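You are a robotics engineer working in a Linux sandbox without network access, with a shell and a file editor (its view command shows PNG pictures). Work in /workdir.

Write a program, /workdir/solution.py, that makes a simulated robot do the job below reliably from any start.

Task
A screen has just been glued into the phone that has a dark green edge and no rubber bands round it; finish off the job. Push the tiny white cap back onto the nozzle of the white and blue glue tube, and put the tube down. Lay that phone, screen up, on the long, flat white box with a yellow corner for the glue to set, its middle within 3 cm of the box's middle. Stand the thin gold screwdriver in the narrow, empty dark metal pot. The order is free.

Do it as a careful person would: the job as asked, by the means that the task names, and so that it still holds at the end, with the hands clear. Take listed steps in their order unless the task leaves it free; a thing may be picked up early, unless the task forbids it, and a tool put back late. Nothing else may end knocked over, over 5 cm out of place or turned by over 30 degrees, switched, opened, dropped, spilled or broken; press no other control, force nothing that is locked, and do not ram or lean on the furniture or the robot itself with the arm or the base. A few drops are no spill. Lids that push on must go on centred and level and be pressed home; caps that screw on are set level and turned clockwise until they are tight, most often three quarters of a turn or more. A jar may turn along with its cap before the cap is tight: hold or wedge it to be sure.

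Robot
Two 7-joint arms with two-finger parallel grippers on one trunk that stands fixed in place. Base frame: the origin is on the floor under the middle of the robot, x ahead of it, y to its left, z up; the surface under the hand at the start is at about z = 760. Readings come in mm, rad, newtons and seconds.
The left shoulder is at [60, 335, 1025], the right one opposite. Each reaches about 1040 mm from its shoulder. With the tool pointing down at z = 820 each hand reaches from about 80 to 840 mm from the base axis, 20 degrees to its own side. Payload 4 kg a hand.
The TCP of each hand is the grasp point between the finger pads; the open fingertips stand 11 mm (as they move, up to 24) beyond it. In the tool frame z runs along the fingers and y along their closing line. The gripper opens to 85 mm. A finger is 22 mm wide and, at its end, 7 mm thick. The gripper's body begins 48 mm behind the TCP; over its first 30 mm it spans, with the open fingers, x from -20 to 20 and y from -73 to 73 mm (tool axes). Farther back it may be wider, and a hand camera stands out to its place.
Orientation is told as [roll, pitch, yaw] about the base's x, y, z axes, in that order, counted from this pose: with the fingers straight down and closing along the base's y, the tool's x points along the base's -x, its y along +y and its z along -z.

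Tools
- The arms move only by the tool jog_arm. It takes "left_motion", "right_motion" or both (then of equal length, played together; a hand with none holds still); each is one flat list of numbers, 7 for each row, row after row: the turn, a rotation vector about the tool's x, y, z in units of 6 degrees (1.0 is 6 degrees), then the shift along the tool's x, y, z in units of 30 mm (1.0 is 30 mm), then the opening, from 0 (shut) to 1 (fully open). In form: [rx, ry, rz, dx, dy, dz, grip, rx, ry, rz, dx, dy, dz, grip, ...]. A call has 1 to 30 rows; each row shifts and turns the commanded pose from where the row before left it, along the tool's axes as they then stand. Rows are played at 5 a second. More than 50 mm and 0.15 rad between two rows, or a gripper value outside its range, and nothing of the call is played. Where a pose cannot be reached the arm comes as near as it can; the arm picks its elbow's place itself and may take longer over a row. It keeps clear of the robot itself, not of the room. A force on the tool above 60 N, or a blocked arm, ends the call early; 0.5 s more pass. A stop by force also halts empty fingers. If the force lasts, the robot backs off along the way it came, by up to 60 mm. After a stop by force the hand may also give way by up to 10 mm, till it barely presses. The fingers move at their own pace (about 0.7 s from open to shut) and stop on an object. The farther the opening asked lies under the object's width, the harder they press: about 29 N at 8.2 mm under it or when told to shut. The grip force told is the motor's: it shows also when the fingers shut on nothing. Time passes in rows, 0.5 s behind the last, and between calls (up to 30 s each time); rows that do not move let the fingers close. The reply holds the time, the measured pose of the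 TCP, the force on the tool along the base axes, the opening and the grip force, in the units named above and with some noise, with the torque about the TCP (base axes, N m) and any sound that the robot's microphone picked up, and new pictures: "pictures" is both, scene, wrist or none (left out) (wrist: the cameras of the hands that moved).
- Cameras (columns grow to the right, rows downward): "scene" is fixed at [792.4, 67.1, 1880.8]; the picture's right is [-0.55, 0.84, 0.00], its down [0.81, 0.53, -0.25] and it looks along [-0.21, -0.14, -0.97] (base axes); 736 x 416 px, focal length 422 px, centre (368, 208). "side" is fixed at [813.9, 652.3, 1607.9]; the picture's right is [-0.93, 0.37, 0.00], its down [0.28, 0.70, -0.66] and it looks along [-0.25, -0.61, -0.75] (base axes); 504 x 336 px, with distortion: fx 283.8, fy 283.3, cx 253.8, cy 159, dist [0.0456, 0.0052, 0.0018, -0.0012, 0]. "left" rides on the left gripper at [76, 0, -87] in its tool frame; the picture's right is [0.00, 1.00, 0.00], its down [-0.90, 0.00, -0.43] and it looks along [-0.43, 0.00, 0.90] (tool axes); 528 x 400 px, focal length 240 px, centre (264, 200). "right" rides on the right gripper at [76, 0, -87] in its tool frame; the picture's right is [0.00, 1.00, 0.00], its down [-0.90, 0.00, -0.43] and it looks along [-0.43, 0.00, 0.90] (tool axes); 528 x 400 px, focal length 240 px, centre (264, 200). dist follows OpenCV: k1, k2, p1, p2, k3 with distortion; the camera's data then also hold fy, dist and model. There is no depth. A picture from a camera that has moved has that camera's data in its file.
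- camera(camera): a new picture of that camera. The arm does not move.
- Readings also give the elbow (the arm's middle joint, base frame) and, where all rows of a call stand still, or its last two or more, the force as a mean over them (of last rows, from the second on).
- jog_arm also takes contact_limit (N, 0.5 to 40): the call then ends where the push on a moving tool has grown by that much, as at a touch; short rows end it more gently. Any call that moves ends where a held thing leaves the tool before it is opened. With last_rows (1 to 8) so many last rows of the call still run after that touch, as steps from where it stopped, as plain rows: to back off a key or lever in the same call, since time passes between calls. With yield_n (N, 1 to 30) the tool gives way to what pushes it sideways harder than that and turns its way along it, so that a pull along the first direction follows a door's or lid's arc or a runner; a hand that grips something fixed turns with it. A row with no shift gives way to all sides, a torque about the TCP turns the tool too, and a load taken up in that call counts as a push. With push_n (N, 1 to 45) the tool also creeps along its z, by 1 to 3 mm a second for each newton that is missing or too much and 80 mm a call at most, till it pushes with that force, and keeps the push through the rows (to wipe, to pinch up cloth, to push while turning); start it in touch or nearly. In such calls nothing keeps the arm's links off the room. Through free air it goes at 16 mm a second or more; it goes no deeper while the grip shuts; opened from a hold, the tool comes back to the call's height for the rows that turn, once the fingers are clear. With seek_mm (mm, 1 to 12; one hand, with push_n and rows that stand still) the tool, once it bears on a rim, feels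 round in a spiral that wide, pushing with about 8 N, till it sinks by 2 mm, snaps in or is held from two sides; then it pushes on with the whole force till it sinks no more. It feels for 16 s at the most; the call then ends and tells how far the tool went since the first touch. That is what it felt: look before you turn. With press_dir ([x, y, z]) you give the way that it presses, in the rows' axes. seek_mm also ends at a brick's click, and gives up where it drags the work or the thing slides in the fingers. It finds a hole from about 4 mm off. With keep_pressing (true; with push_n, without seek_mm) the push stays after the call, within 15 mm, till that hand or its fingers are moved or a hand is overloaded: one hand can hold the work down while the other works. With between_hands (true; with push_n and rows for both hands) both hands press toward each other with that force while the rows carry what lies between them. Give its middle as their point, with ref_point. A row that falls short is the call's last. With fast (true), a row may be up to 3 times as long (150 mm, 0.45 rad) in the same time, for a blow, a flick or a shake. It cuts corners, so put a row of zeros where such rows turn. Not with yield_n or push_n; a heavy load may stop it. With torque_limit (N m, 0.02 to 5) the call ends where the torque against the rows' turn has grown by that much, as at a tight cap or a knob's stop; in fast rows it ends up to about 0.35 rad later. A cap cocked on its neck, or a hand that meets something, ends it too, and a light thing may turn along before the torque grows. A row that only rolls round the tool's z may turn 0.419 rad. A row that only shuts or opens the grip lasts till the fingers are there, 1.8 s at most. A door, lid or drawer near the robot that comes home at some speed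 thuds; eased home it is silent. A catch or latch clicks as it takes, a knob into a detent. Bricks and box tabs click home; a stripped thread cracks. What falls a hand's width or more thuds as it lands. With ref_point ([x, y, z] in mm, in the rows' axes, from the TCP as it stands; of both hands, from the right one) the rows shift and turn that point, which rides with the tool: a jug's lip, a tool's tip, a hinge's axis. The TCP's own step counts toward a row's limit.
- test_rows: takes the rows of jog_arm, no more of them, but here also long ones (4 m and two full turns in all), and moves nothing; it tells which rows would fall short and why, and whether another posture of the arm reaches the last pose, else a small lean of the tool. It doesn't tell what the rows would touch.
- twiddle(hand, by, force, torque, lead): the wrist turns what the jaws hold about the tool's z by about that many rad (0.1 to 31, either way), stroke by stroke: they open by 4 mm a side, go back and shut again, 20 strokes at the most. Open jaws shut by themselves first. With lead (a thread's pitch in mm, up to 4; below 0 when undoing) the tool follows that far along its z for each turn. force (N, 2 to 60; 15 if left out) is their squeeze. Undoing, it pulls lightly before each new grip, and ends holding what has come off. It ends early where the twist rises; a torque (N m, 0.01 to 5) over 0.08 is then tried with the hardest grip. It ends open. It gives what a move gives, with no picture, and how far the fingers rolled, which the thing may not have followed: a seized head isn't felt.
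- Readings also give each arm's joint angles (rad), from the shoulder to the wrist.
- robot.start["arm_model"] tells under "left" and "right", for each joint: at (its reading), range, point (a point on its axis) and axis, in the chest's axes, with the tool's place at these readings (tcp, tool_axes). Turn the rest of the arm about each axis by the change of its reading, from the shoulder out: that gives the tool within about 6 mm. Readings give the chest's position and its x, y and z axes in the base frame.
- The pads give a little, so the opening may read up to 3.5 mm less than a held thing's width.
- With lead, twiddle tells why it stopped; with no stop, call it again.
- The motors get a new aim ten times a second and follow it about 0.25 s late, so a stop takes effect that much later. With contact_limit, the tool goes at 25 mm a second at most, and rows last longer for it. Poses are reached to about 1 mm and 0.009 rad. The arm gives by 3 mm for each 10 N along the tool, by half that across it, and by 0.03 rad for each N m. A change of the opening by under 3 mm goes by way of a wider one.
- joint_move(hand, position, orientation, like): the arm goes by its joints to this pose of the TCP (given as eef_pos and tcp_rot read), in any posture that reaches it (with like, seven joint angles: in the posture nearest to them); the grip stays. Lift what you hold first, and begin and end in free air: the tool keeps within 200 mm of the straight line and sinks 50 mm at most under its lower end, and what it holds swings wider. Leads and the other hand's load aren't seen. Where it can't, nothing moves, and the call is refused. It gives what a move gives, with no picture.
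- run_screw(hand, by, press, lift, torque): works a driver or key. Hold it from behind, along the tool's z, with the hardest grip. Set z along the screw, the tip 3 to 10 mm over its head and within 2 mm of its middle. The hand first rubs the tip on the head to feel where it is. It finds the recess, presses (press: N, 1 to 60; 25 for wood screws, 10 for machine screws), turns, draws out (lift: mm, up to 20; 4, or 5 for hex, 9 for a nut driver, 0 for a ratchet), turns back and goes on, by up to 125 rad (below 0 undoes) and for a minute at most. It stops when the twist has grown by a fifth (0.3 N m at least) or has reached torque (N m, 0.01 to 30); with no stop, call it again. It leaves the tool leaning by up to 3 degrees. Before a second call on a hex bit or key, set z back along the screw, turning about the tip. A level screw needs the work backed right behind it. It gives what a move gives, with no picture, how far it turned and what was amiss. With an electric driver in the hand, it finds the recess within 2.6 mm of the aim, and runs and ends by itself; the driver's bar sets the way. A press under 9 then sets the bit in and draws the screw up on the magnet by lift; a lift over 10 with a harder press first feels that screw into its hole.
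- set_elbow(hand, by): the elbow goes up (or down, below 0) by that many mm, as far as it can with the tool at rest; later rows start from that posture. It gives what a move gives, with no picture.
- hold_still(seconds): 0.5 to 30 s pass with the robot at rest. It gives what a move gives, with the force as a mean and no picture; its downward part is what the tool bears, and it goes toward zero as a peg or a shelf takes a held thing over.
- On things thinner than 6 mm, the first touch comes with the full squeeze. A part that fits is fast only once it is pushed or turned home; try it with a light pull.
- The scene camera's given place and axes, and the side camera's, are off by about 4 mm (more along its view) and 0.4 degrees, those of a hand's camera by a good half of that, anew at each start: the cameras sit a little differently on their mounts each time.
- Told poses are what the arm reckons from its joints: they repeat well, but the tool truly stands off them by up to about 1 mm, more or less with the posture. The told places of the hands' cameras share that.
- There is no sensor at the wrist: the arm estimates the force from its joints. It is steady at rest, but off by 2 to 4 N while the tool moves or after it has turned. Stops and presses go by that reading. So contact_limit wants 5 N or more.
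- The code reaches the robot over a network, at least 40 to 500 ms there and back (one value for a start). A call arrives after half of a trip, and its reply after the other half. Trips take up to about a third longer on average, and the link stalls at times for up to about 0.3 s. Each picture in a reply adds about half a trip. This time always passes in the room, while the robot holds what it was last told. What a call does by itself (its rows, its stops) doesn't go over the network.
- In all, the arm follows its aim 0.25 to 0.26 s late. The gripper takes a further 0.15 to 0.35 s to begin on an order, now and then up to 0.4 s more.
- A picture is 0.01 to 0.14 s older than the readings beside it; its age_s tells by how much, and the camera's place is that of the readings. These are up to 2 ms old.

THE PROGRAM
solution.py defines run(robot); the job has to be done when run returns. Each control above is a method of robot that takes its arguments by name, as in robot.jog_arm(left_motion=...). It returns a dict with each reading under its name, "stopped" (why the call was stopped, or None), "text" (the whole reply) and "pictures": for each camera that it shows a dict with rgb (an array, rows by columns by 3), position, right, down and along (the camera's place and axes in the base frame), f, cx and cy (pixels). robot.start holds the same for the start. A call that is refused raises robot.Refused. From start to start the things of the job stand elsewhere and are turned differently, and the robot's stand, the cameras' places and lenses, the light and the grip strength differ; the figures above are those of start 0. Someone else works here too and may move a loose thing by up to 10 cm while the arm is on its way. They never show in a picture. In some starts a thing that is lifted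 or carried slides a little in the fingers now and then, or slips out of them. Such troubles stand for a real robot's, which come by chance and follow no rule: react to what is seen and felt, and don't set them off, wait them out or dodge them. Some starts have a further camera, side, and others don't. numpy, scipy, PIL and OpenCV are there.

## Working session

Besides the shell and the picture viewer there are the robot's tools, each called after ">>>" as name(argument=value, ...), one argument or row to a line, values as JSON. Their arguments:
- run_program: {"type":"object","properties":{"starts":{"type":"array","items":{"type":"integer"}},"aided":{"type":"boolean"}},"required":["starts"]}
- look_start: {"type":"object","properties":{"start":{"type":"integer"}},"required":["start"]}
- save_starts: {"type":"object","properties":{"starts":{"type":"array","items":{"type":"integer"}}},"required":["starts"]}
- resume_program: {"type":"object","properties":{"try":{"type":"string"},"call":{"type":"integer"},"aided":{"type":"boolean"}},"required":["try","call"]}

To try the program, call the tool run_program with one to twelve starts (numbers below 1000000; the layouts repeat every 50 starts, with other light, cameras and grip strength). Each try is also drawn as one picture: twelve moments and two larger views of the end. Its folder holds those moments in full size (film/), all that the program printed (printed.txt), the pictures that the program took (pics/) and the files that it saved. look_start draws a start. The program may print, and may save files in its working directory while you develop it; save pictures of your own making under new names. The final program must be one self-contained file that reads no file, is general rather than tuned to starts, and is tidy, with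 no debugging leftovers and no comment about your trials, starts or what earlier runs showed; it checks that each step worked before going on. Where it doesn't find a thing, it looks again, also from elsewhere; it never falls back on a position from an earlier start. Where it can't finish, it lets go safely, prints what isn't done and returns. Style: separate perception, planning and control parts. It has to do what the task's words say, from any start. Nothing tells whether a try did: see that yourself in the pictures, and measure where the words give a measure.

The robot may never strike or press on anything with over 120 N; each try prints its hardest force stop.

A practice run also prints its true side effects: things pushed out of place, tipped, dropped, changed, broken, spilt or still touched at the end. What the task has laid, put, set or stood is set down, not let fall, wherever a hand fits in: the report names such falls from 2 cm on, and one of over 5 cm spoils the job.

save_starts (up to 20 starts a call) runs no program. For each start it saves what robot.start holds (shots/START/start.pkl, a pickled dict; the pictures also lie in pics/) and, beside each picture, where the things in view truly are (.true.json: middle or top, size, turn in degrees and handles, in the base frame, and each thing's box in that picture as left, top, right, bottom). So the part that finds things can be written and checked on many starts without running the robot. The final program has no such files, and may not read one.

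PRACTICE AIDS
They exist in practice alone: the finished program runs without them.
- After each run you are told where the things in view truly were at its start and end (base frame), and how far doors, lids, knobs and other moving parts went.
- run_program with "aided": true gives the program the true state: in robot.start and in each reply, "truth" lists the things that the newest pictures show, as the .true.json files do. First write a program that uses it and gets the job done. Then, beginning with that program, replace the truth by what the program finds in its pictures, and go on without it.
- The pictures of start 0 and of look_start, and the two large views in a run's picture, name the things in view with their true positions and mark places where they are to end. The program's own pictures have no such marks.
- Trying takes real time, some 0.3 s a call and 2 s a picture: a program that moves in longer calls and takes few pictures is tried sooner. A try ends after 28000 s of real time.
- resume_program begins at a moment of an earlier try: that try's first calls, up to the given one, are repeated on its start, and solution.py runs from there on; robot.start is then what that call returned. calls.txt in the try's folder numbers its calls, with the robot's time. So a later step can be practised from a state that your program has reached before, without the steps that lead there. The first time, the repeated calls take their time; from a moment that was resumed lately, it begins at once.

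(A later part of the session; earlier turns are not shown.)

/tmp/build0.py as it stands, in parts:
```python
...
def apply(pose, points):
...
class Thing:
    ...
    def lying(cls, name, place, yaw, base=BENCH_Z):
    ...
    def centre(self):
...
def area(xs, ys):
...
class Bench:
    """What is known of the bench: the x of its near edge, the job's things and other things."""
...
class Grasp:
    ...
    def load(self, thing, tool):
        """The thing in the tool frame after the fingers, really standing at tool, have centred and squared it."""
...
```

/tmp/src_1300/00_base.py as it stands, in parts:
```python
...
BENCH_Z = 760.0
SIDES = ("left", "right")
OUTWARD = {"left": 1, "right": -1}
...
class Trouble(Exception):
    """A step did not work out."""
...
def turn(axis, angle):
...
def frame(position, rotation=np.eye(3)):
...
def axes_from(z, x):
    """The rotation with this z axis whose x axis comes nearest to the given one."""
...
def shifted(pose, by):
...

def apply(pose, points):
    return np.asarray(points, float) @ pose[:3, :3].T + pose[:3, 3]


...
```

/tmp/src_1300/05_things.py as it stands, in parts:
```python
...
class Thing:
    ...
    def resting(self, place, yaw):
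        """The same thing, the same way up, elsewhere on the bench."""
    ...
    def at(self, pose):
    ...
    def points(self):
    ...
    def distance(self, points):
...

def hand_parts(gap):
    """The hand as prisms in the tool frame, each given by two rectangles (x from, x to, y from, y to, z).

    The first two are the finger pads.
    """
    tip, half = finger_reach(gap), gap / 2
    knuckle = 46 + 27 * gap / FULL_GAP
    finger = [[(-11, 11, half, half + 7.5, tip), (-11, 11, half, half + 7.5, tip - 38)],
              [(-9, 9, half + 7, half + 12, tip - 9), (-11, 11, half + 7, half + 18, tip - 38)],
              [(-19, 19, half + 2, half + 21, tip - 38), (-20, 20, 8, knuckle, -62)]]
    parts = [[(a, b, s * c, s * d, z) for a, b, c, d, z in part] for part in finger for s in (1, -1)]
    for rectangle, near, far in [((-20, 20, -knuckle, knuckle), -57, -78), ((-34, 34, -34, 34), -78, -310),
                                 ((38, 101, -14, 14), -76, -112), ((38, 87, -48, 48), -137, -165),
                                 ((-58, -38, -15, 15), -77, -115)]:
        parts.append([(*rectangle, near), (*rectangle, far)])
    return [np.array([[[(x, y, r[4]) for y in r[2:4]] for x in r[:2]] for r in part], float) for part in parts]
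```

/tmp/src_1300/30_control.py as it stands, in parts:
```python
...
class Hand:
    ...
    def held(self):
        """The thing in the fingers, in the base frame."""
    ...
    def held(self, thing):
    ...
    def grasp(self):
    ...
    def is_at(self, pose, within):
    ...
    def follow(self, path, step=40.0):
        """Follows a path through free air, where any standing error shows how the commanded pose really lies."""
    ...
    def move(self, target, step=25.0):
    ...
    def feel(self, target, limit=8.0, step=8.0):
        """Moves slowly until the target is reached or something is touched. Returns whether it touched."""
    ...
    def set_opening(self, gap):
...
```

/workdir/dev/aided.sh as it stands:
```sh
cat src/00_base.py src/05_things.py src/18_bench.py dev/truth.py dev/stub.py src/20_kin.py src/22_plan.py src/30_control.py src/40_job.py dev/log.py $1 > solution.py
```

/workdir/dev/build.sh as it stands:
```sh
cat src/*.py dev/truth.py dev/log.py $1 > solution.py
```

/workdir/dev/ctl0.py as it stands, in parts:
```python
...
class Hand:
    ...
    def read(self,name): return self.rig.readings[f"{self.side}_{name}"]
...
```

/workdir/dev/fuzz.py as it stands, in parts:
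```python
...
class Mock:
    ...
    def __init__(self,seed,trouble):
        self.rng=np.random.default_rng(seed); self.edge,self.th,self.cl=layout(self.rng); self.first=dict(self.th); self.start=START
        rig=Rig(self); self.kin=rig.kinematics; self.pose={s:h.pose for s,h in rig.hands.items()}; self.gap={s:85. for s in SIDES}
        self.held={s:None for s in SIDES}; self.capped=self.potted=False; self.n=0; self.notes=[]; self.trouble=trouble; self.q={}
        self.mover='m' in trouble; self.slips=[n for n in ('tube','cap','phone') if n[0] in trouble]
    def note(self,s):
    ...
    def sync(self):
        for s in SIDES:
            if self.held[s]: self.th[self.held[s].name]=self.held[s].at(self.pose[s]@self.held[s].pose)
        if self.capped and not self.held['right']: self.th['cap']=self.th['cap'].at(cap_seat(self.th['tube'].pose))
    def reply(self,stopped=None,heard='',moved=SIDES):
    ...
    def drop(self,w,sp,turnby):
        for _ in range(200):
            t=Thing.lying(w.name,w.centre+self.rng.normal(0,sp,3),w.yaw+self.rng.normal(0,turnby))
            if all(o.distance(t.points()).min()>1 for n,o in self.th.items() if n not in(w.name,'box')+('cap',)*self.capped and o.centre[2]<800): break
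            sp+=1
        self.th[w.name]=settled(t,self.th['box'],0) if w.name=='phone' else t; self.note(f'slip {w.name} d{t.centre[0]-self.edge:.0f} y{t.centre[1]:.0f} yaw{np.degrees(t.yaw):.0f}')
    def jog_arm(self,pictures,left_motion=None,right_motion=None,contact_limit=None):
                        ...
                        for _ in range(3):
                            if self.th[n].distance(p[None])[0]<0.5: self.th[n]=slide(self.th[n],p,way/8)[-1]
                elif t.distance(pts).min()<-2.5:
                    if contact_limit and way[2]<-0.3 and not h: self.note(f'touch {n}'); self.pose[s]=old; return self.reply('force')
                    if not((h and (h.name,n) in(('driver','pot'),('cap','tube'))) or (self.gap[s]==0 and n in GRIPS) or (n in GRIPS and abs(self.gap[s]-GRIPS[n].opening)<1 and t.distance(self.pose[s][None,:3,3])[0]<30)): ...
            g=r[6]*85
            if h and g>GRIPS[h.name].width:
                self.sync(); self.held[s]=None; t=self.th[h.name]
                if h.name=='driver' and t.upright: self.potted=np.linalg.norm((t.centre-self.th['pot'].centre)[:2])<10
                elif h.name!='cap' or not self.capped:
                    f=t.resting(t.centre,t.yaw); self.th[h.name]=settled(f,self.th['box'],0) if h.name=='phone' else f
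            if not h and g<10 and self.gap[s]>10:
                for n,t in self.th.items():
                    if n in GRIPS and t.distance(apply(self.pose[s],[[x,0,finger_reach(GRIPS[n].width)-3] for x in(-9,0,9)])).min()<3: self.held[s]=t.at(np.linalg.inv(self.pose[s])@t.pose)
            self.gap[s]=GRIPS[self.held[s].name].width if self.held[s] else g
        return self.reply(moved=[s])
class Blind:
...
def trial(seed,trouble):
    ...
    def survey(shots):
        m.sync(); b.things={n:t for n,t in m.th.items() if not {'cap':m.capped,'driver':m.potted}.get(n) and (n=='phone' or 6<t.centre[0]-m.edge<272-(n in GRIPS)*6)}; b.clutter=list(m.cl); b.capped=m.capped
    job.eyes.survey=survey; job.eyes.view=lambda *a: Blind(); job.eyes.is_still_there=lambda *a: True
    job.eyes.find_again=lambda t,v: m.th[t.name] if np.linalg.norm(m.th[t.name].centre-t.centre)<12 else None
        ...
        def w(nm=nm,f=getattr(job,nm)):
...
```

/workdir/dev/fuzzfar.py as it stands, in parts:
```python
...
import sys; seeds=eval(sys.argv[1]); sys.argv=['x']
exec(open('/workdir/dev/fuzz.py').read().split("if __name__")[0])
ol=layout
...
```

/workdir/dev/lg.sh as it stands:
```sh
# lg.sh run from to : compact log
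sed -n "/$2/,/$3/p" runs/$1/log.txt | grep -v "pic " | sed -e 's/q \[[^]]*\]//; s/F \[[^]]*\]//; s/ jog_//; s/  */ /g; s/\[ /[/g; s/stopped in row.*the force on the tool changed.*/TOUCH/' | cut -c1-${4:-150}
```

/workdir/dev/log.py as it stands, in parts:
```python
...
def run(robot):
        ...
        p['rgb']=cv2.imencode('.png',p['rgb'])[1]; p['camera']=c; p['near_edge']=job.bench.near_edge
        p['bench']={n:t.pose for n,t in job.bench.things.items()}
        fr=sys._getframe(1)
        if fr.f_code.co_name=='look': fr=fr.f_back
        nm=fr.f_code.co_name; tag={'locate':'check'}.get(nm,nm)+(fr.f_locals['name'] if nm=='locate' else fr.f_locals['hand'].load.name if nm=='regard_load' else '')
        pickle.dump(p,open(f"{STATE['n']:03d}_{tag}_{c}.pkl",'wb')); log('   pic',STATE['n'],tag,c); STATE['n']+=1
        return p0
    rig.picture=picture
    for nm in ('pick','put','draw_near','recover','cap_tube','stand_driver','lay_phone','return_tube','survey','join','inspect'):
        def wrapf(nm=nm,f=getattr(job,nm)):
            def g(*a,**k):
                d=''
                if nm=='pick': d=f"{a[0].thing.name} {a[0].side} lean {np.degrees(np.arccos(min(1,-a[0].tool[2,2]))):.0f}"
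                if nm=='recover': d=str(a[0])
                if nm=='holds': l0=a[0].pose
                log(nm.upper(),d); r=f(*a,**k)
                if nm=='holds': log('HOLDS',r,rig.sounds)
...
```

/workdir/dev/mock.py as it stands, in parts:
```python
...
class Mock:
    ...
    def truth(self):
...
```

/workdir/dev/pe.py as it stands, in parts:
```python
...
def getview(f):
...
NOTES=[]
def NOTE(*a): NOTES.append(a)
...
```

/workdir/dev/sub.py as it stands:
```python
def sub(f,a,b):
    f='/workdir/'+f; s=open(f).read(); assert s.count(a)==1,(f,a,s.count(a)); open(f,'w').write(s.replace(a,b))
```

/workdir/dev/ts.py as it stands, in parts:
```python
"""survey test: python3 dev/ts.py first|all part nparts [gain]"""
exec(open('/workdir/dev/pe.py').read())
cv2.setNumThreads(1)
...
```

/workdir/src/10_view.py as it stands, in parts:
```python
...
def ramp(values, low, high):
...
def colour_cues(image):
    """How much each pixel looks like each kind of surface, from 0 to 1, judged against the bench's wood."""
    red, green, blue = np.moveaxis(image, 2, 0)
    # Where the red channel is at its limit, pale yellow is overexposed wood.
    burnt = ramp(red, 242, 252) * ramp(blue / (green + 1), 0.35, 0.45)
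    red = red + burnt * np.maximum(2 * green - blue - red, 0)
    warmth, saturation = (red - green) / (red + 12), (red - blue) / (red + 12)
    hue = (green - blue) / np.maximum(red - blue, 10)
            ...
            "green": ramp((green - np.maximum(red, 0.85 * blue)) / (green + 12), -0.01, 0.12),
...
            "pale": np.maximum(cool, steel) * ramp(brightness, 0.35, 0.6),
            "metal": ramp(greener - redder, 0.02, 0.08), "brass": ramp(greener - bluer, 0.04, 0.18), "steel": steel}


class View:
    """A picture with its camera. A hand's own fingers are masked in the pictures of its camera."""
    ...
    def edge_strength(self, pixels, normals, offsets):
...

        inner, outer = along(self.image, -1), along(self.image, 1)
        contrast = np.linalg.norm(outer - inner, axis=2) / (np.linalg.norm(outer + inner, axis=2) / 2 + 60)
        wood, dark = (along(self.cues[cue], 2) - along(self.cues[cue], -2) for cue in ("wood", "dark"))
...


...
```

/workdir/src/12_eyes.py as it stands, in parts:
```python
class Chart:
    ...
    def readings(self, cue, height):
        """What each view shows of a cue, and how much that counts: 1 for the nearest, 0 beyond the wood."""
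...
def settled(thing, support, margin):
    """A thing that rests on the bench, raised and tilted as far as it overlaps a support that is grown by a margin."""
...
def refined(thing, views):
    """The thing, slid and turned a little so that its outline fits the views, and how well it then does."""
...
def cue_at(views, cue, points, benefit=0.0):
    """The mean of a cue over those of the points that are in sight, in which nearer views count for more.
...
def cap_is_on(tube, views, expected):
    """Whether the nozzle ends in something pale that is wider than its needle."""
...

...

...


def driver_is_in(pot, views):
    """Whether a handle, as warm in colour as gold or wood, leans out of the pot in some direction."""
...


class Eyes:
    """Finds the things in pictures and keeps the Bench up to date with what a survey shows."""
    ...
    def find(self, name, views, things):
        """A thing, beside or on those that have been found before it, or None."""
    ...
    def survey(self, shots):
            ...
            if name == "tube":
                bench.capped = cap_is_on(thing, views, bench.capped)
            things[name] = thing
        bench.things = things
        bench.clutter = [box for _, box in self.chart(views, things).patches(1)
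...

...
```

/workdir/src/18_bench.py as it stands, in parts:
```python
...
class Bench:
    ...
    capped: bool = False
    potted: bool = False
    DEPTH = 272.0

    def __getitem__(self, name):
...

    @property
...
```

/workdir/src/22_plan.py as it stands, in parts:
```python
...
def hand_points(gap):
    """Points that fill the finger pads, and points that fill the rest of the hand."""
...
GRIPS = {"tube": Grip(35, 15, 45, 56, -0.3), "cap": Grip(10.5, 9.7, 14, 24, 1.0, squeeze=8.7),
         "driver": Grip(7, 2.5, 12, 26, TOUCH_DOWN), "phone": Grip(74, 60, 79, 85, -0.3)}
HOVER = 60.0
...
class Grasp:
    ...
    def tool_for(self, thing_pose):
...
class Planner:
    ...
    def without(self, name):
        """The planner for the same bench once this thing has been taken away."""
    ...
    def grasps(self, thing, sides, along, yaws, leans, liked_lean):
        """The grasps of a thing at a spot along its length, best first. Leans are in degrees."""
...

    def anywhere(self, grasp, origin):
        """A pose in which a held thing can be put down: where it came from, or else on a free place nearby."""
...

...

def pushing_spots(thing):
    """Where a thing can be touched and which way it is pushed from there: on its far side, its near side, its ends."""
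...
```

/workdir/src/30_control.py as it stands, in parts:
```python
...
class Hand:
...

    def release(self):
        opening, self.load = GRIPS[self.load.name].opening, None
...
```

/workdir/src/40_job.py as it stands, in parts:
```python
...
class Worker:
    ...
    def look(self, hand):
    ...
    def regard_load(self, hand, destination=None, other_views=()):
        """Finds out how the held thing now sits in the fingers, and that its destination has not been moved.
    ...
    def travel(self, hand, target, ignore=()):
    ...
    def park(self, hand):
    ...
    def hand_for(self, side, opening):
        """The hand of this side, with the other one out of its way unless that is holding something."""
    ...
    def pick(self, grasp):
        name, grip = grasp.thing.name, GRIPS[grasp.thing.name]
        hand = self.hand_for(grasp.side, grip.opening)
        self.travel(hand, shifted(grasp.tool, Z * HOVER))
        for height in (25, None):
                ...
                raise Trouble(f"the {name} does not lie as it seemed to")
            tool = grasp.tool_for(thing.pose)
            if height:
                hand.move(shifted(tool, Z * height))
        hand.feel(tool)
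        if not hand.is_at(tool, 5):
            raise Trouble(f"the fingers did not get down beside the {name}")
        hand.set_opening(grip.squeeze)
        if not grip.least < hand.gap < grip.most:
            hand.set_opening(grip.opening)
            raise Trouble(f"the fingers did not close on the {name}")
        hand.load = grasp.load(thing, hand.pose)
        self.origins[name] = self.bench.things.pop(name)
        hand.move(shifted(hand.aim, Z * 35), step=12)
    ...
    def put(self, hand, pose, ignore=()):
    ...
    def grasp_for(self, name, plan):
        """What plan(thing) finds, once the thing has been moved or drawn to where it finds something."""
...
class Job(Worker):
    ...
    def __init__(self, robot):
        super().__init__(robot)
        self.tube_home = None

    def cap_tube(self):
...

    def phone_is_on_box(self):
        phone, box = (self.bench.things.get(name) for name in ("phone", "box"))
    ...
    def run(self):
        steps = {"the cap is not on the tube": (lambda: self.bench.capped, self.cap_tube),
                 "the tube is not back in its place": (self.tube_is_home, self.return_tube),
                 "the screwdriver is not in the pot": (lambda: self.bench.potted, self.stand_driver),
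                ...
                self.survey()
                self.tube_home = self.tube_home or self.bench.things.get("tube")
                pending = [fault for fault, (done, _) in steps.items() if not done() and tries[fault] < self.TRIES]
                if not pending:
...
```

View /tmp/a.png

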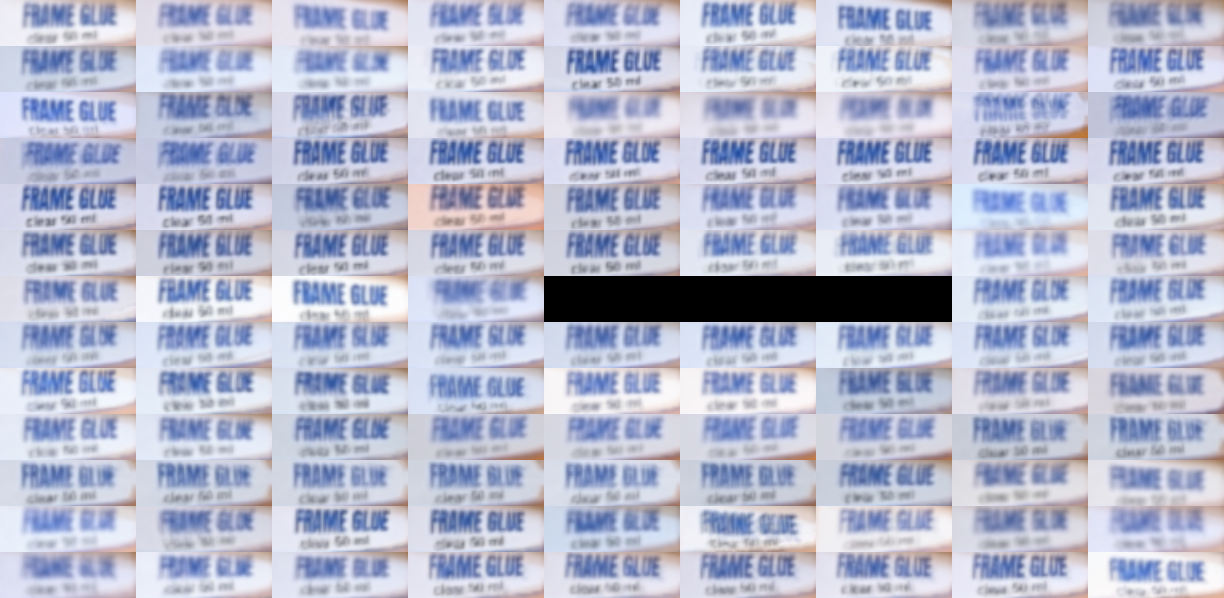

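```bash
cd /workdir && python3 - <<'E'
exec(open('dev/sub.py').read())
sub('src/10_view.py','''            "pale": np.maximum(cool, steel) * ramp(brightness, 0.35, 0.6),
''','''            "blue": ramp((blue - red) / (blue + red + 12), -0.3, 0.7),
            "pale": np.maximum(cool, steel) * ramp(brightness, 0.35, 0.6),
''')
sub('src/12_eyes.py','''def driver_is_in(''','''def lies_face_down(tube, views):
    """Whether the tube shows its back, where the blue lettering is too short to run along its body."""
    def blue(stations):
        return cue_at(views, "blue", apply(tube.pose, np.insert(area(stations, range(9)), 2, 7, 1)))

    blank, middle, ends = blue(range(-44, -36)), blue(range(-13, 3)), blue([*range(-28, -20), *range(11, 23)])
    NOTE("face", tube, middle - blank, (ends - blank) / (middle - blank + 1e-6))
    return middle - blank > 0.02 and ends - blank < 0.4 * (middle - blank)


def driver_is_in(''')
E
cat > dev/face.py <<'E'
import sys; exec(open('/workdir/dev/pe.py').read())
part=int(sys.argv[1]); out=[]
runs=sorted(sum([glob.glob(f'/workdir/runs/0{n}_start*') for n in (27,28,30,32)],[]))[part::2]
for r in runs:
    fs=sorted(glob.glob(f'{r}/*survey_[lr]*.pkl'),key=lambda f:int(os.path.basename(f)[:3]))
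    for i in range(0,len(fs)-5,6):
        views=[getview(f) for f in fs[i:i+6]]
        t=views[-1].truth.get('tube')
        if t is None: continue
        tube=refined(Thing.lying('tube',t.centre,t.yaw),views)[0]
        out.append((r.split('/')[-1],i//6,lies_face_down(tube,views),*np.round(NOTES[-1][2:],3).tolist()))
a=np.array([o[3:] for o in out]); print(len(out),'contrast',np.sort(a[:,0])[[0,1,2,len(a)//2,-1]],'ratio',np.sort(a[:,1])[[0,1,2,len(a)//2,-1]],[o for o in out if o[2]])
if part==0:
    import json
    def V(n):
        f='/workdir/runs/033_start154/pics/'+n; p=json.load(open(f+'.json')); p['rgb']=cv2.imread(f+'.png')[:,:,::-1].copy(); return View(p)
    for names,c,y in ((['066_left','068_left','070_left','074_right','076_right','079_right'],None,None),(['143_left','145_left','147_left','150_right','152_right','155_right'],(718,-89),166)):
        vs=[V(n) for n in names]; e=Eyes(Bench(near_edge=569)); tube=e.find('tube',vs,{})
        print(tube.centre.round(),round(np.degrees(tube.yaw)),lies_face_down(tube,vs),NOTES[-1][2:])
        for v in vs: lies_face_down(tube,[v]); print('   ',np.round(NOTES[-1][2:],2))
E
export OMP_NUM_THREADS=1; python3 dev/face.py 0 & python3 dev/face.py 1; wait
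```

```text
94 contrast [0.13  0.139 0.14  0.187 0.252] ratio [0.585 0.611 0.633 0.783 0.97 ] []
89 contrast [0.14  0.146 0.146 0.2   0.271] ratio [0.638 0.661 0.667 0.778 0.946] []
[808. -71. 768.] -101 False (np.float64(0.16499286400498367), np.float64(0.5269165464160683))
    [0.11 0.01]
    [ 0.1  -0.01]
    [0. 0.]
    [0.19 0.65]
    [0.27 0.85]
    [0. 0.]
[719. -87. 768.] 164 True (np.float64(0.101821287021512), np.float64(0.038509121312880125))
    [0.1  0.06]
    [0.17 0.1 ]
    [0. 0.]
    [0.09 0.02]
    [ 0.09 -0.  ]
    [ 0.08 -0.  ]
```

```bash
cd /workdir && sed -i "s/^L=.*/L=[(f,(808,-71),-101) for f in ('066_left','068_left','074_right','076_right')]/" /tmp/tz.py && python3 /tmp/tz.py
```

```text
(no output)
```

View /tmp/a.png

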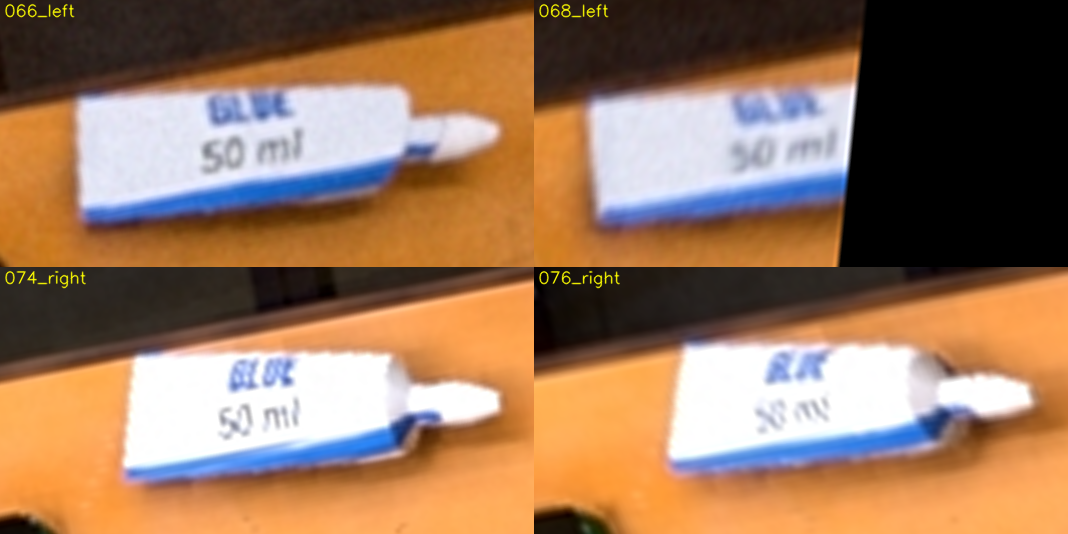

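```bash
cd /workdir && python3 - <<'E'
exec(open('dev/sub.py').read())
sub('src/10_view.py','(blue + red + 12), -0.3, 0.7)','(blue + red + 12), 0.1, 0.3)')
sub('src/12_eyes.py','''    blank, middle, ends = blue(range(-44, -36)), blue(range(-13, 3)), blue([*range(-28, -20), *range(11, 23)])
    NOTE("face", tube, middle - blank, (ends - blank) / (middle - blank + 1e-6))
    return middle - blank > 0.02 and ends - blank < 0.4 * (middle - blank)
''','''    middle, ends = blue(range(-13, 3)), blue([*range(-30, -20), *range(11, 25)])
    NOTE("face", tube, middle, ends / (middle + 1e-6))
    return middle > 0.02 and ends < 0.3 * middle
''')
E
export OMP_NUM_THREADS=1; python3 dev/face.py 0 & python3 dev/face.py 1; wait
```

```text
94 contrast [0.309 0.33  0.332 0.506 0.682] ratio [0.422 0.428 0.429 0.676 0.88 ] []
89 contrast [0.206 0.283 0.294 0.579 0.731] ratio [0.344 0.41  0.456 0.711 0.92 ] []
[808. -71. 768.] -101 True (np.float64(0.1534572556307239), np.float64(7.95005939683671e-05))
    [0.31 0.  ]
    [0.23 0.  ]
    [0. 0.]
    [0.08 0.  ]
    [0.05 0.  ]
    [0. 0.]
[719. -87. 768.] 164 True (np.float64(0.1718255984057143), np.float64(0.0))
    [0.18 0.  ]
    [0.43 0.  ]
    [0. 0.]
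    [0.11 0.  ]
    [0.13 0.  ]
    [0.13 0.  ]
```

```bash
cd /workdir && cp -r src /tmp/src_1425 && python3 - <<'E'
exec(open('dev/sub.py').read())
sub('src/12_eyes.py','return middle > 0.02 and ends < 0.3 * middle','return middle > 0.04 and ends < 0.17 * middle')
sub('src/12_eyes.py','''                bench.capped = cap_is_on(thing, views, bench.capped)
''','''                bench.capped = cap_is_on(thing, views, bench.capped)
                bench.tube_face_down = lies_face_down(thing, views)
''')
sub('src/18_bench.py','''    potted: bool = False
''','''    potted: bool = False
    tube_face_down: bool = False
''')
sub('src/05_things.py','''def hand_parts(gap):''','''def turned_over(pose):
    """The pose of a thing with its other face counted as the upper one."""
    return pose @ frame([0, 0, 0], turn(X, np.pi))


def hand_parts(gap):''')
sub('src/00_base.py','''def apply(pose, points):''','''def drawn_back(tool, by):
    return shifted(tool, -tool[:3, 2] * by)


def apply(pose, points):''')
sub('src/22_plan.py','''    def anywhere(self''','''    def turnover(self, tube, home):
        """How the tube is passed from hand to hand so that it can be laid at home on its other face, or None.

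        Returns the giving hand's grasp, the tube's pose between the hands, and the taking hand's grasp.
        """
        for sides, spots in itertools.product((SIDES, SIDES[::-1]), ((-15, 24), (24, -15))):
            gives, takes = (self.grasps(thing, [side], spot, [thing.yaw + np.pi], range(0, 41, 5), 15)[:3]
                            for thing, side, spot in zip((tube, home), sides, spots))
            for give, take in itertools.product(gives, takes):
                if can_share(give, take) and (pose := self.passing(give, take)) is not None:
                    return give, pose, take
        return None

    def passing(self, give, take):
        """The easiest pose, nozzle up and low over the bench, in which the tube can change hands, or None."""
        planner, gap = self.without("tube"), GRIPS["tube"].opening
        for height in (75, 105, 140):
            choices = list(itertools.product((70, 105, 140), range(-220, 221, 55), (0, -0.5, 0.5), (0, 0.45, 0.9)))
            poses = np.array([frame([self.bench.near_edge + depth, y, BENCH_Z + height],
                                    turn(Z, yaw) @ axes_from(Y * OUTWARD[give.side], turn(Y, -tilt) @ Z))
                              for depth, y, yaw, tilt in choices])
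            costs = np.abs(np.subtract(choices, [120, give.thing.centre[1], 0, 0.45])) @ [0.01, 0.002, 1, 0.5]
            costs[[planner.bench.distance(give.thing.at(pose).points()) < 20 for pose in poses]] = np.inf
            for side, tools in ((give.side, give.tool_for(poses)), (take.side, take.tool_for(turned_over(poses)))):
                for back in (0, HOVER):
                    if (hopeful := costs < np.inf).any():
                        costs[hopeful] += planner.costs(side, [drawn_back(tool, back) for tool in tools[hopeful]],
                                                        gap, rise=20, least=20)
            if costs.min() < np.inf:
                return poses[costs.argmin()]
        return None

    def anywhere(self''')
sub('src/22_plan.py','''def pushing_spots(thing):''','''def can_share(give, take):
    """Whether two hands, open or shut, stay apart when they hold the tube from opposite faces."""
    cloud = np.vstack([*hand_points(GRIPS["tube"].width), *hand_points(GRIPS["tube"].opening)])
    giver = spatial.cKDTree(apply(give.tool_for(np.eye(4)), cloud))
    return giver.query(apply(take.tool_for(turned_over(np.eye(4))), cloud))[0].min() > 10


def pushing_spots(thing):''')
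sub('src/40_job.py','''        hand.feel(tool)
        if not hand.is_at(tool, 5):
            raise Trouble(f"the fingers did not get down beside the {name}")
        hand.set_opening(grip.squeeze)
        if not grip.least < hand.gap < grip.most:
            hand.set_opening(grip.opening)
            raise Trouble(f"the fingers did not close on the {name}")
        hand.load = grasp.load(thing, hand.pose)
        self.origins''','''        hand.take(thing, grasp)
        self.origins''')
sub('src/40_job.py','''        name, grip = grasp.thing.name, GRIPS[grasp.thing.name]
        hand = self.hand_for(grasp.side, grip.opening)
''','''        name = grasp.thing.name
        hand = self.hand_for(grasp.side, GRIPS[name].opening)
''')
sub('src/40_job.py','''            tool = grasp.tool_for(thing.pose)
            if height:
                hand.move(shifted(tool, Z * height))
''','''            if height:
                hand.move(shifted(grasp.tool_for(thing.pose), Z * height))
''')
sub('src/30_control.py','''    def release(self):''','''    def take(self, thing, grasp):
        """Feels its way to a thing that is right before the open fingers, and closes them on it."""
        tool, grip = grasp.tool_for(thing.pose), GRIPS[thing.name]
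        self.feel(tool)
        if not self.is_at(tool, 5):
            raise Trouble(f"the fingers did not get round the {thing.name}")
        self.set_opening(grip.squeeze)
        if not grip.least < self.gap < grip.most:
            self.set_opening(grip.opening)
            raise Trouble(f"the fingers did not close on the {thing.name}")
        self.load = grasp.load(thing, self.pose)

    def release(self):''')
sub('src/40_job.py','''    def phone_is_on_box(self):''','''    def turn_tube_over(self):
        """Passes the tube from one hand to the other, which takes it from its other face and lays it down."""
        give, pose, take = self.grasp_for("tube", lambda tube: self.planner.turnover(tube, self.tube_home))
        giver = self.pick(give)
        self.travel(giver, giver.grasp.tool_for(pose))
        taker = self.hand_for(take.side, GRIPS["tube"].opening)
        self.travel(taker, drawn_back(take.tool_for(turned_over(pose)), HOVER))
        try:
            self.regard_load(giver, other_views=[self.look(taker)])
            tube = giver.held.at(turned_over(giver.held.pose))
            taker.move(drawn_back(take.tool_for(tube.pose), 35))
            taker.take(tube, take)
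            giver.release()
        finally:
            free = giver if taker.load else taker
            free.follow([drawn_back(free.aim, HOVER)], step=12)
        self.bench.tube_face_down = self.face_down_at_home
        self.park(giver)
        self.regard_load(taker)
        self.put(taker, self.planner.anywhere(taker.grasp, self.tube_home))

    def tube_is_right_way_up(self):
        return self.bench.tube_face_down == self.face_down_at_home

    def phone_is_on_box(self):''')
sub('src/40_job.py','''        self.tube_home = None
''','''        self.tube_home, self.face_down_at_home = None, False
''')
sub('src/40_job.py','''                 "the tube is not back in its place"''','''                 "the tube lies on its other face": (self.tube_is_right_way_up, self.turn_tube_over),
                 "the tube is not back in its place"''')
sub('src/40_job.py','''                self.tube_home = self.tube_home or self.bench.things.get("tube")
''','''                if not self.tube_home:
                    self.tube_home, self.face_down_at_home = self.bench.things.get("tube"), self.bench.tube_face_down
''')
# mock: faces
sub('dev/fuzz.py',"self.mover='m' in trouble;","self.down=False; self.mover='m' in trouble;")
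sub('dev/fuzz.py',"        self.th[w.name]=settled(t,self.th['box'],0) if w.name=='phone' else t;","        if w.name=='tube' and 'f' in self.trouble: self.down=not self.down; self.trouble=self.trouble.replace('f','')\n        self.th[w.name]=settled(t,self.th['box'],0) if w.name=='phone' else t;")
sub('dev/fuzz.py',"                if h.name=='driver' and t.upright:","                if any(o and o.name==h.name for o in self.held.values()): pass\n                elif h.name=='driver' and t.upright:")
sub('dev/fuzz.py',"                    f=t.resting(t.centre,t.yaw);","                    if h.name=='tube' and t.pose[2,2]<0: self.down=not self.down; t=t.at(turned_over(t.pose))\n                    f=t.resting(t.centre,t.yaw);")
sub('dev/fuzz.py',"b.capped=m.capped\n","b.capped=m.capped; b.tube_face_down=m.down\n")
sub('dev/fuzz.py',"if self.capped and not self.held['right']:","if self.capped and not (self.held['right'] and self.held['right'].name=='cap'):")
E
export OMP_NUM_THREADS=1; (timeout 400 python3 dev/fuzz.py "range(820,840)" tf > /tmp/ff1.txt 2>&1 &) ; timeout 400 python3 dev/fuzz.py "range(800,820)" tf > /tmp/ff2.txt 2>&1; sleep 10; cat /tmp/ff2.txt /tmp/ff1.txt | sed "s/'the tube is not in the fingers.x1'//" | cut -c1-260
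```

```text
800 ok 15s t t c t d d p [] ['slip tube d109 y-101 yaw160'] 
801 ok 10s t t c t d p [] ['slip tube d163 y-92 yaw-174'] 
802 ok 16s t t c t d d p [] ['slip tube d133 y-64 yaw-143'] 
803 ok 9s t c t d d p [] ['slip tube d194 y-57 yaw-149'] 
804 ok 9s t t c t d d p [] ['slip tube d152 y-46 yaw-164'] 
805 ok 10s t t c t d p [] ['slip tube d152 y-122 yaw-157'] 
806 FAIL Not done: the cap is not on the tube; the tube lies on its other face; the screwdriver is not in the pot.[] 319s t p [, 'the tube is out of reach.x23', 'the driver is out of reach.x12'] ['slip tube d118 y-103 yaw177'] (np.int64(569), {'tube': (687, -1
807 ok 9s t t c t d d push-p p [] ['slip tube d141 y-39 yaw-161'] 
820 ok 10s t t c t d p [] ['slip tube d153 y19 yaw-134'] 
821 ok 8s t c t d p [] ['slip tube d113 y-14 yaw-65'] 
822 ok 10s t t c t d d p [] ['slip tube d122 y-109 yaw-177'] 
823 ok 8s t t c t d p [] ['slip tube d137 y-127 yaw-153'] 
824 ok 21s t c t push-d d d p [] ['slip tube d115 y-45 yaw-139'] 
825 ok 6s t c d d p   
826 ok 7s t c d d push-p p   
827 ok 11s t t c t d d p [] ['slip tube d106 y-51 yaw146'] 
828 ok 10s t t c t d d p [] ['slip tube d116 y-132 yaw-150'] 
829 ok 12s t c t d d p [] ['slip tube d130 y-115 yaw-167'] 
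830 ok 8s t c t d p [] ['slip tube d154 y-91 yaw-144'] 
831 ok 10s t t c t d d p [] ['slip tube d167 y-97 yaw-161'] 
832 ok 19s t t t c t d d p [] ['slip tube d108 y-80 yaw-142'] 
833 ok 12s t push-t t c t d p [] ['slip tube d151 y-68 yaw174'] 
834 ok 8s t c d d push-p p   
835 ok 8s t c t push-d d push-p p [] ['slip tube d153 y-31 yaw171'] 
836 ok 5s t c d p   
837 ok 12s t t t c t d d p [] ['slip tube d168 y-82 yaw-146'] 
838 ok 8s t c t d p [] ['slip tube d140 y10 yaw-126'] 
839 ok 24s t t c t d d p [] ['slip tube d166 y-81 yaw145'] 
```

```bash
cd /workdir; grep FAIL /tmp/ff2.txt | cut -c200-600; sed -i "s/'return_tube','survey'/'return_tube','turn_tube_over','survey'/" dev/log.py; tail -12 dev/log.py; sh dev/build.sh
```

```text
e driver is out of reach.x12'] ['slip tube d118 y-103 yaw177'] (np.int64(569), {'tube': (687, -103, 177), 'cap': (680, -200, 0), 'phone': (724, 354, -24), 'box': (724, 354, -24), 'driver': (681, -69, -179), 'pot': (807, -435, 116)})
                log(nm.upper(),d); r=f(*a,**k)
                if nm=='holds': log('HOLDS',r,rig.sounds)
                if nm=='survey':
                    b=job.bench; log('   = edge',b.near_edge,'capped',b.capped,'potted',b.potted,'missing',b.missing,'clutter',len(b.clutter),'mount',{s:e.round(1).tolist() for s,e in job.eyes.mount_errors.items()})
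                    for t in b.things.values(): log('   =',t.name,off(t))
                return r
            return g
        setattr(job,nm,wrapf())
    if 'hook' in globals(): hook(job)
    try: job.run()
    except Exception as e:
        log(traceback.format_exc()); print('CRASH',repr(e)[:100])
```

>>> run_program(
  starts=[154],
  aided=true,
)

```text
start 154: the program ran to its end; ended at 393 s after 183 calls; force stops 0; side effects: none; picture: runs/034_start154/film.png
truly, at the start (base frame, mm): glue tube middle [700.0, -111.0, 768.0], turned -90.0 degrees; green phone middle [757.0, 85.0, 764.0], turned -90.0 degrees; screen box middle [737.0, 371.0, 769.0], turned 10.0 degrees; pentalobe screwdriver middle [579.0, 56.0, 764.0], turned 85.0 degrees; steel pot middle [611.0, -145.0, 795.0], turned -152.0 degrees; glue cap middle [680.0, -200.0, 769.0], turned -90.0 degrees; watch display middle [670.0, -330.0, 764.0], turned -90.0 degrees
truly, at the end (base frame, mm): glue tube middle [705.0, -108.0, 768.0], turned -106.0 degrees; green phone middle [738.0, 373.0, 782.0], turned 10.0 degrees; screen box middle [737.0, 371.0, 769.0], turned 10.0 degrees; pentalobe screwdriver middle [608.0, -148.0, 813.0], turned -114.0 degrees; steel pot middle [611.0, -145.0, 795.0], turned -152.0 degrees; watch display middle [670.0, -330.0, 764.0], turned -90.0 degrees; board brush middle [700.0, -549.0, 766.0], turned 0.0 degrees
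truly, parts that move: booster volt dial turns from 0 (shut) to 270 (open) degrees: 0 at the start, 0 to 0 on the way, 0 at the end; solder sucker plunger slides from 0 (shut) to 24 (open) mm: -0 at the start, -0 to -0 on the way, -0 at the end
Trying again: the phone is not where it was.
Trying again: the box is not where it was.
Trying again: the phone is not in the fingers.
The job is done.
```

```bash
cd /workdir && cat > dev/hflip.py <<'E'
def hook(job):
    job.phone_is_on_box=lambda: True
    job.stand_driver=lambda: setattr(job.bench,'potted',True)
    if job.rig.readings['time_s']>5:
        job.tube_home=Thing.lying('tube',(700,-111),np.pi); job.bench.capped=True
    else:
        f=job.survey
        def g():
            job.bench.potted=False; f(); job.bench.potted=True
            if not job.tube_home: job.tube_home=job.bench['tube']; job.face_down_at_home=True
        job.survey=g
E
sh dev/build.sh dev/hflip.py
```

```text
(no output)
```

>>> resume_program(
  try="033_start154",
  call=47,
  aided=true,
)

```text
start 154: the program ran to its end; ended at 253 s after 66 calls; force stops 0; side effects: none; picture: runs/035_start154/film.png
truly, at the start (base frame, mm): glue tube middle [700.0, -111.0, 768.0], turned -90.0 degrees; green phone middle [757.0, 85.0, 764.0], turned -90.0 degrees; screen box middle [737.0, 371.0, 769.0], turned 10.0 degrees; pentalobe screwdriver middle [579.0, 56.0, 764.0], turned 85.0 degrees; steel pot middle [611.0, -145.0, 795.0], turned -152.0 degrees; glue cap middle [680.0, -200.0, 769.0], turned -90.0 degrees; watch display middle [670.0, -330.0, 764.0], turned -90.0 degrees
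truly, at the end (base frame, mm): glue tube middle [701.0, -108.0, 768.0], turned -104.0 degrees; green phone middle [757.0, 85.0, 764.0], turned -90.0 degrees; screen box middle [737.0, 371.0, 769.0], turned 10.0 degrees; pentalobe screwdriver middle [579.0, 56.0, 764.0], turned 85.0 degrees; steel pot middle [611.0, -145.0, 795.0], turned -152.0 degrees; watch display middle [670.0, -330.0, 764.0], turned -90.0 degrees; board brush middle [700.0, -549.0, 766.0], turned 0.0 degrees
truly, parts that move: booster volt dial turns from 0 (shut) to 270 (open) degrees: 0 at the start, 0 to 0 on the way, 0 at the end; solder sucker plunger slides from 0 (shut) to 24 (open) mm: -0 at the start, -0 to -0 on the way, -0 at the end; parts box lid turns from 0 (shut) to 110 (open) degrees: -0 at the start, -0 to -0 on the way, -0 at the end
The job is done.
```

View /workdir/runs/035_start154/film.png

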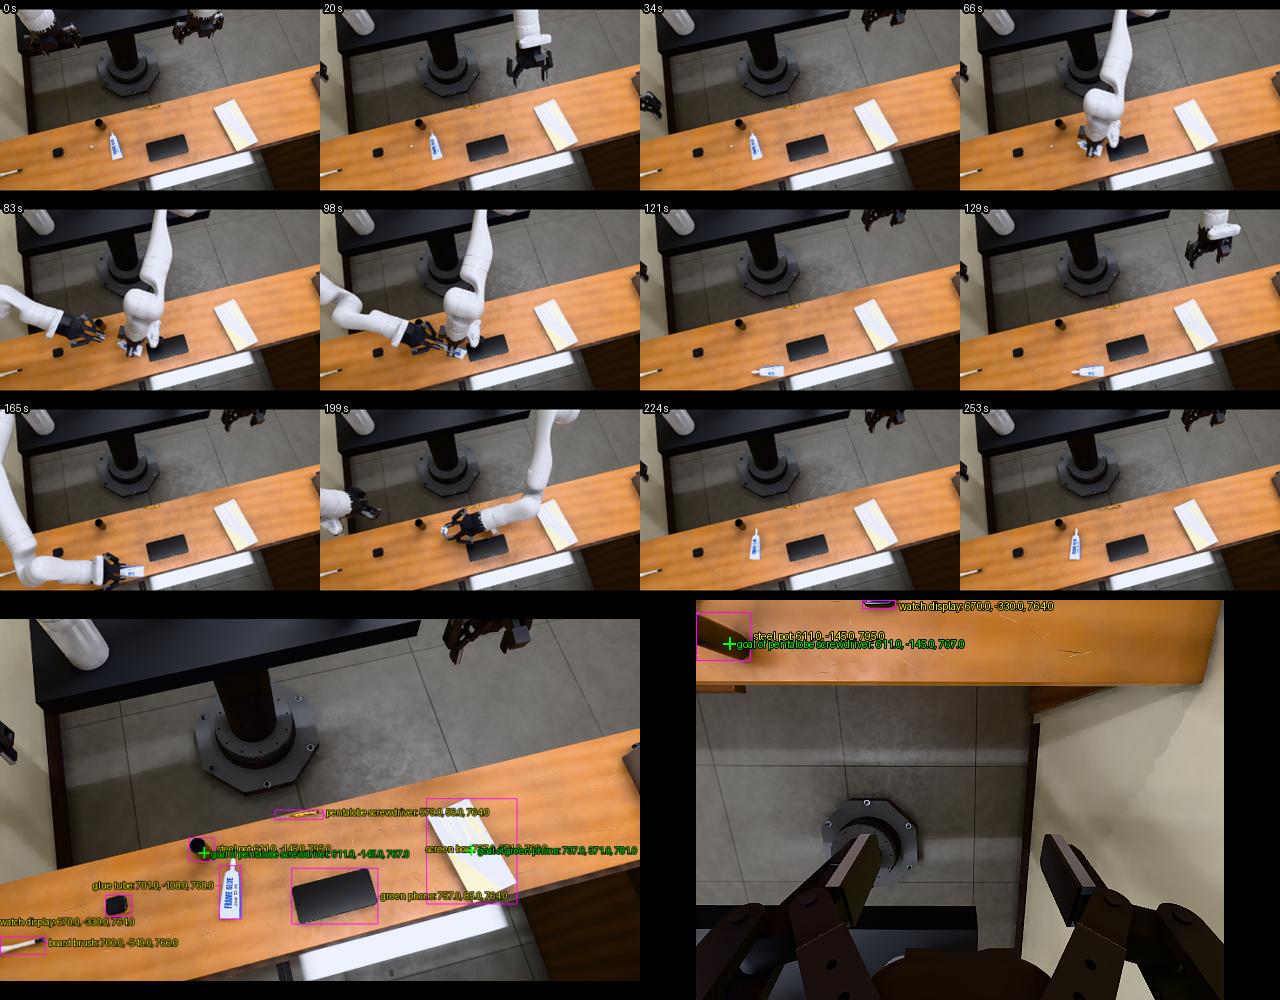

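```bash
cd /workdir && sh dev/lg.sh 035_start154 ^TURN_TUBE ^SURVEY 170 | head -50; grep -E "lies_face|cap_is_on" runs/035_start154/log.txt | cut -c1-140
```

```text
TURN_TUBE_OVER 
PICK tube right lean 40
 156 r [634.6 -253.7 916.4] gap 56.0 g0.0 
 159 r [802.8 -103.7 844.3] gap 56.0 g0.1 
 . find_again tube [809. -72. 768.] err [1.2 2.1 0. ] yaw -101/77 tilt 6/84 0.88 0.39 0.0
 161 r [802.6 -103.2 809.6] gap 56.0 g0.1 
 . find_again tube [809. -72. 768.] err [1.1 1.5 0. ] yaw -101/77 tilt 6/84 0.84 0.36 2.0
 164 r [802.7 -103.1 783.6] gap 56.0 g0.1 
 165 r [802.8 -103.6 784.5] gap 33.3 g25.9 
 167 r [802.5 -103.7 819.6] gap 32.8 g24.6 [tube [-1. 1. -1.] y167.0 t84]
 171 r [760. -92. 852.2] gap 32.8 g24.7 [tube [-1. 0. -1.] y107.0 t56]
 174 r [661.6 -95.5 871.5] gap 32.8 g24.7 [tube [-2. -0. -1.] y48.0 t28]
 177 r [673.3 -68.4 868.2] gap 32.8 g25.2 [tube [-2. 0. 0.] y-9.0 t1]
 180 l [528.1 275.5 945.1] gap 56.0 g0.0 [tube [-2. 0. -0.] y-9.0 t1]
 183 l [616. 120.6 895.8] gap 56.0 g0.2 [tube [-2. 0. -0.] y-9.0 t1]
 185 l [674.4 16.6 853.4] gap 56.0 g0.1 [tube [-2. 0. -0.] y-9.0 t1]
 . find_held tube [673. -53. 835.] err [-0.1 0.6 -0.5] yaw 88/-99 tilt 90/1 0.24
 187 l [675.6 -3.5 843.4] gap 56.0 g0.1 [tube [-0. -0. -1.] y-9.0 t1]
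 190 l [673.3 -34.7 828.1] gap 56.0 g0.0 [tube [0. -0. -1.] y-9.0 t1]
 192 l [673.4 -35.6 828.2] gap 37.6 g26.6 [tube [-0. -1. -1.] y-9.0 t1]
 193 r [673.6 -68.2 868.2] gap 56.8 g0.1 [tube [-1. 0. 0.] y-9.0 t1]
 196 r [673.6 -110.1 911.3] gap 56.8 g0.0 [tube [-1. 0. 0.] y-9.0 t1]
 199 r [556.6 -269.8 956.4] gap 56.8 g0.1 [tube [-1. 0. 0.] y-9.0 t1]
 202 r [440. -429.3 1000.8] gap 56.8 g0.0 [tube [-1. 0. 0.] y-9.0 t1]
 204 r [440.2 -428.8 1000.8] gap 85.1 g0.1 [tube [-1. 0. 0.] y-9.0 t1]
 . find_held tube [672. -57. 835.] err [-1.4 -3.3 -0.7] yaw -92/-99 tilt 89/1 0.15
PUT 
 207 l [628.6 -40.7 899.9] gap 37.1 g25.4 [tube [1. 0. -3.] y-40.0 t24]
 210 l [616.5 -38.5 896.2] gap 37.1 g25.9 [tube [1. 0. -2.] y-76.0 t57]
 213 l [709.5 -112.9 817. ] gap 36.8 g26.6 [tube [-0. 0. -2.] y-104.0 t82]
 215 l [710.3 -113.1 788. ] gap 36.5 g25.8 [tube [-0. -0. -2.] y-104.0 t85]
 217 l [710.2 -113. 786.9] gap 56.3 g0.0 
 219 l [709.7 -112.7 847.3] gap 56.3 g0.0 
 224 l [440.8 430.5 1000.2] gap 56.3 g0.0 
 226 l [440.9 430.4 1000.2] gap 85.1 g0.1 
SURVEY 
     . cap_is_on on [809. -72. 768.] err [1.2 2.2 0. ] yaw -101/77 tilt 6/84 1.0 0.01
     . lies_face_down face [809. -72. 768.] err [1.2 2.2 0. ] yaw -101/77 tilt 6/84 0.15 0.0
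     . cap_is_on on [ 702. -108.  768.] err [0.8 0.5 0. ] yaw 165/166 tilt 6/84 0.99 0.08
     . lies_face_down face [ 702. -108.  768.] err [0.8 0.5 0. ] yaw 165/166 tilt 6/84 0.41 0.47
```

```bash
cd /workdir && python3 - <<'E'
exec(open('dev/sub.py').read())
sub('src/40_job.py','''        self.park(giver)
        self.regard_load(taker)
''','''        self.park(giver)
''')
E
sh dev/build.sh dev/hflip.py
```

```text
(no output)
```

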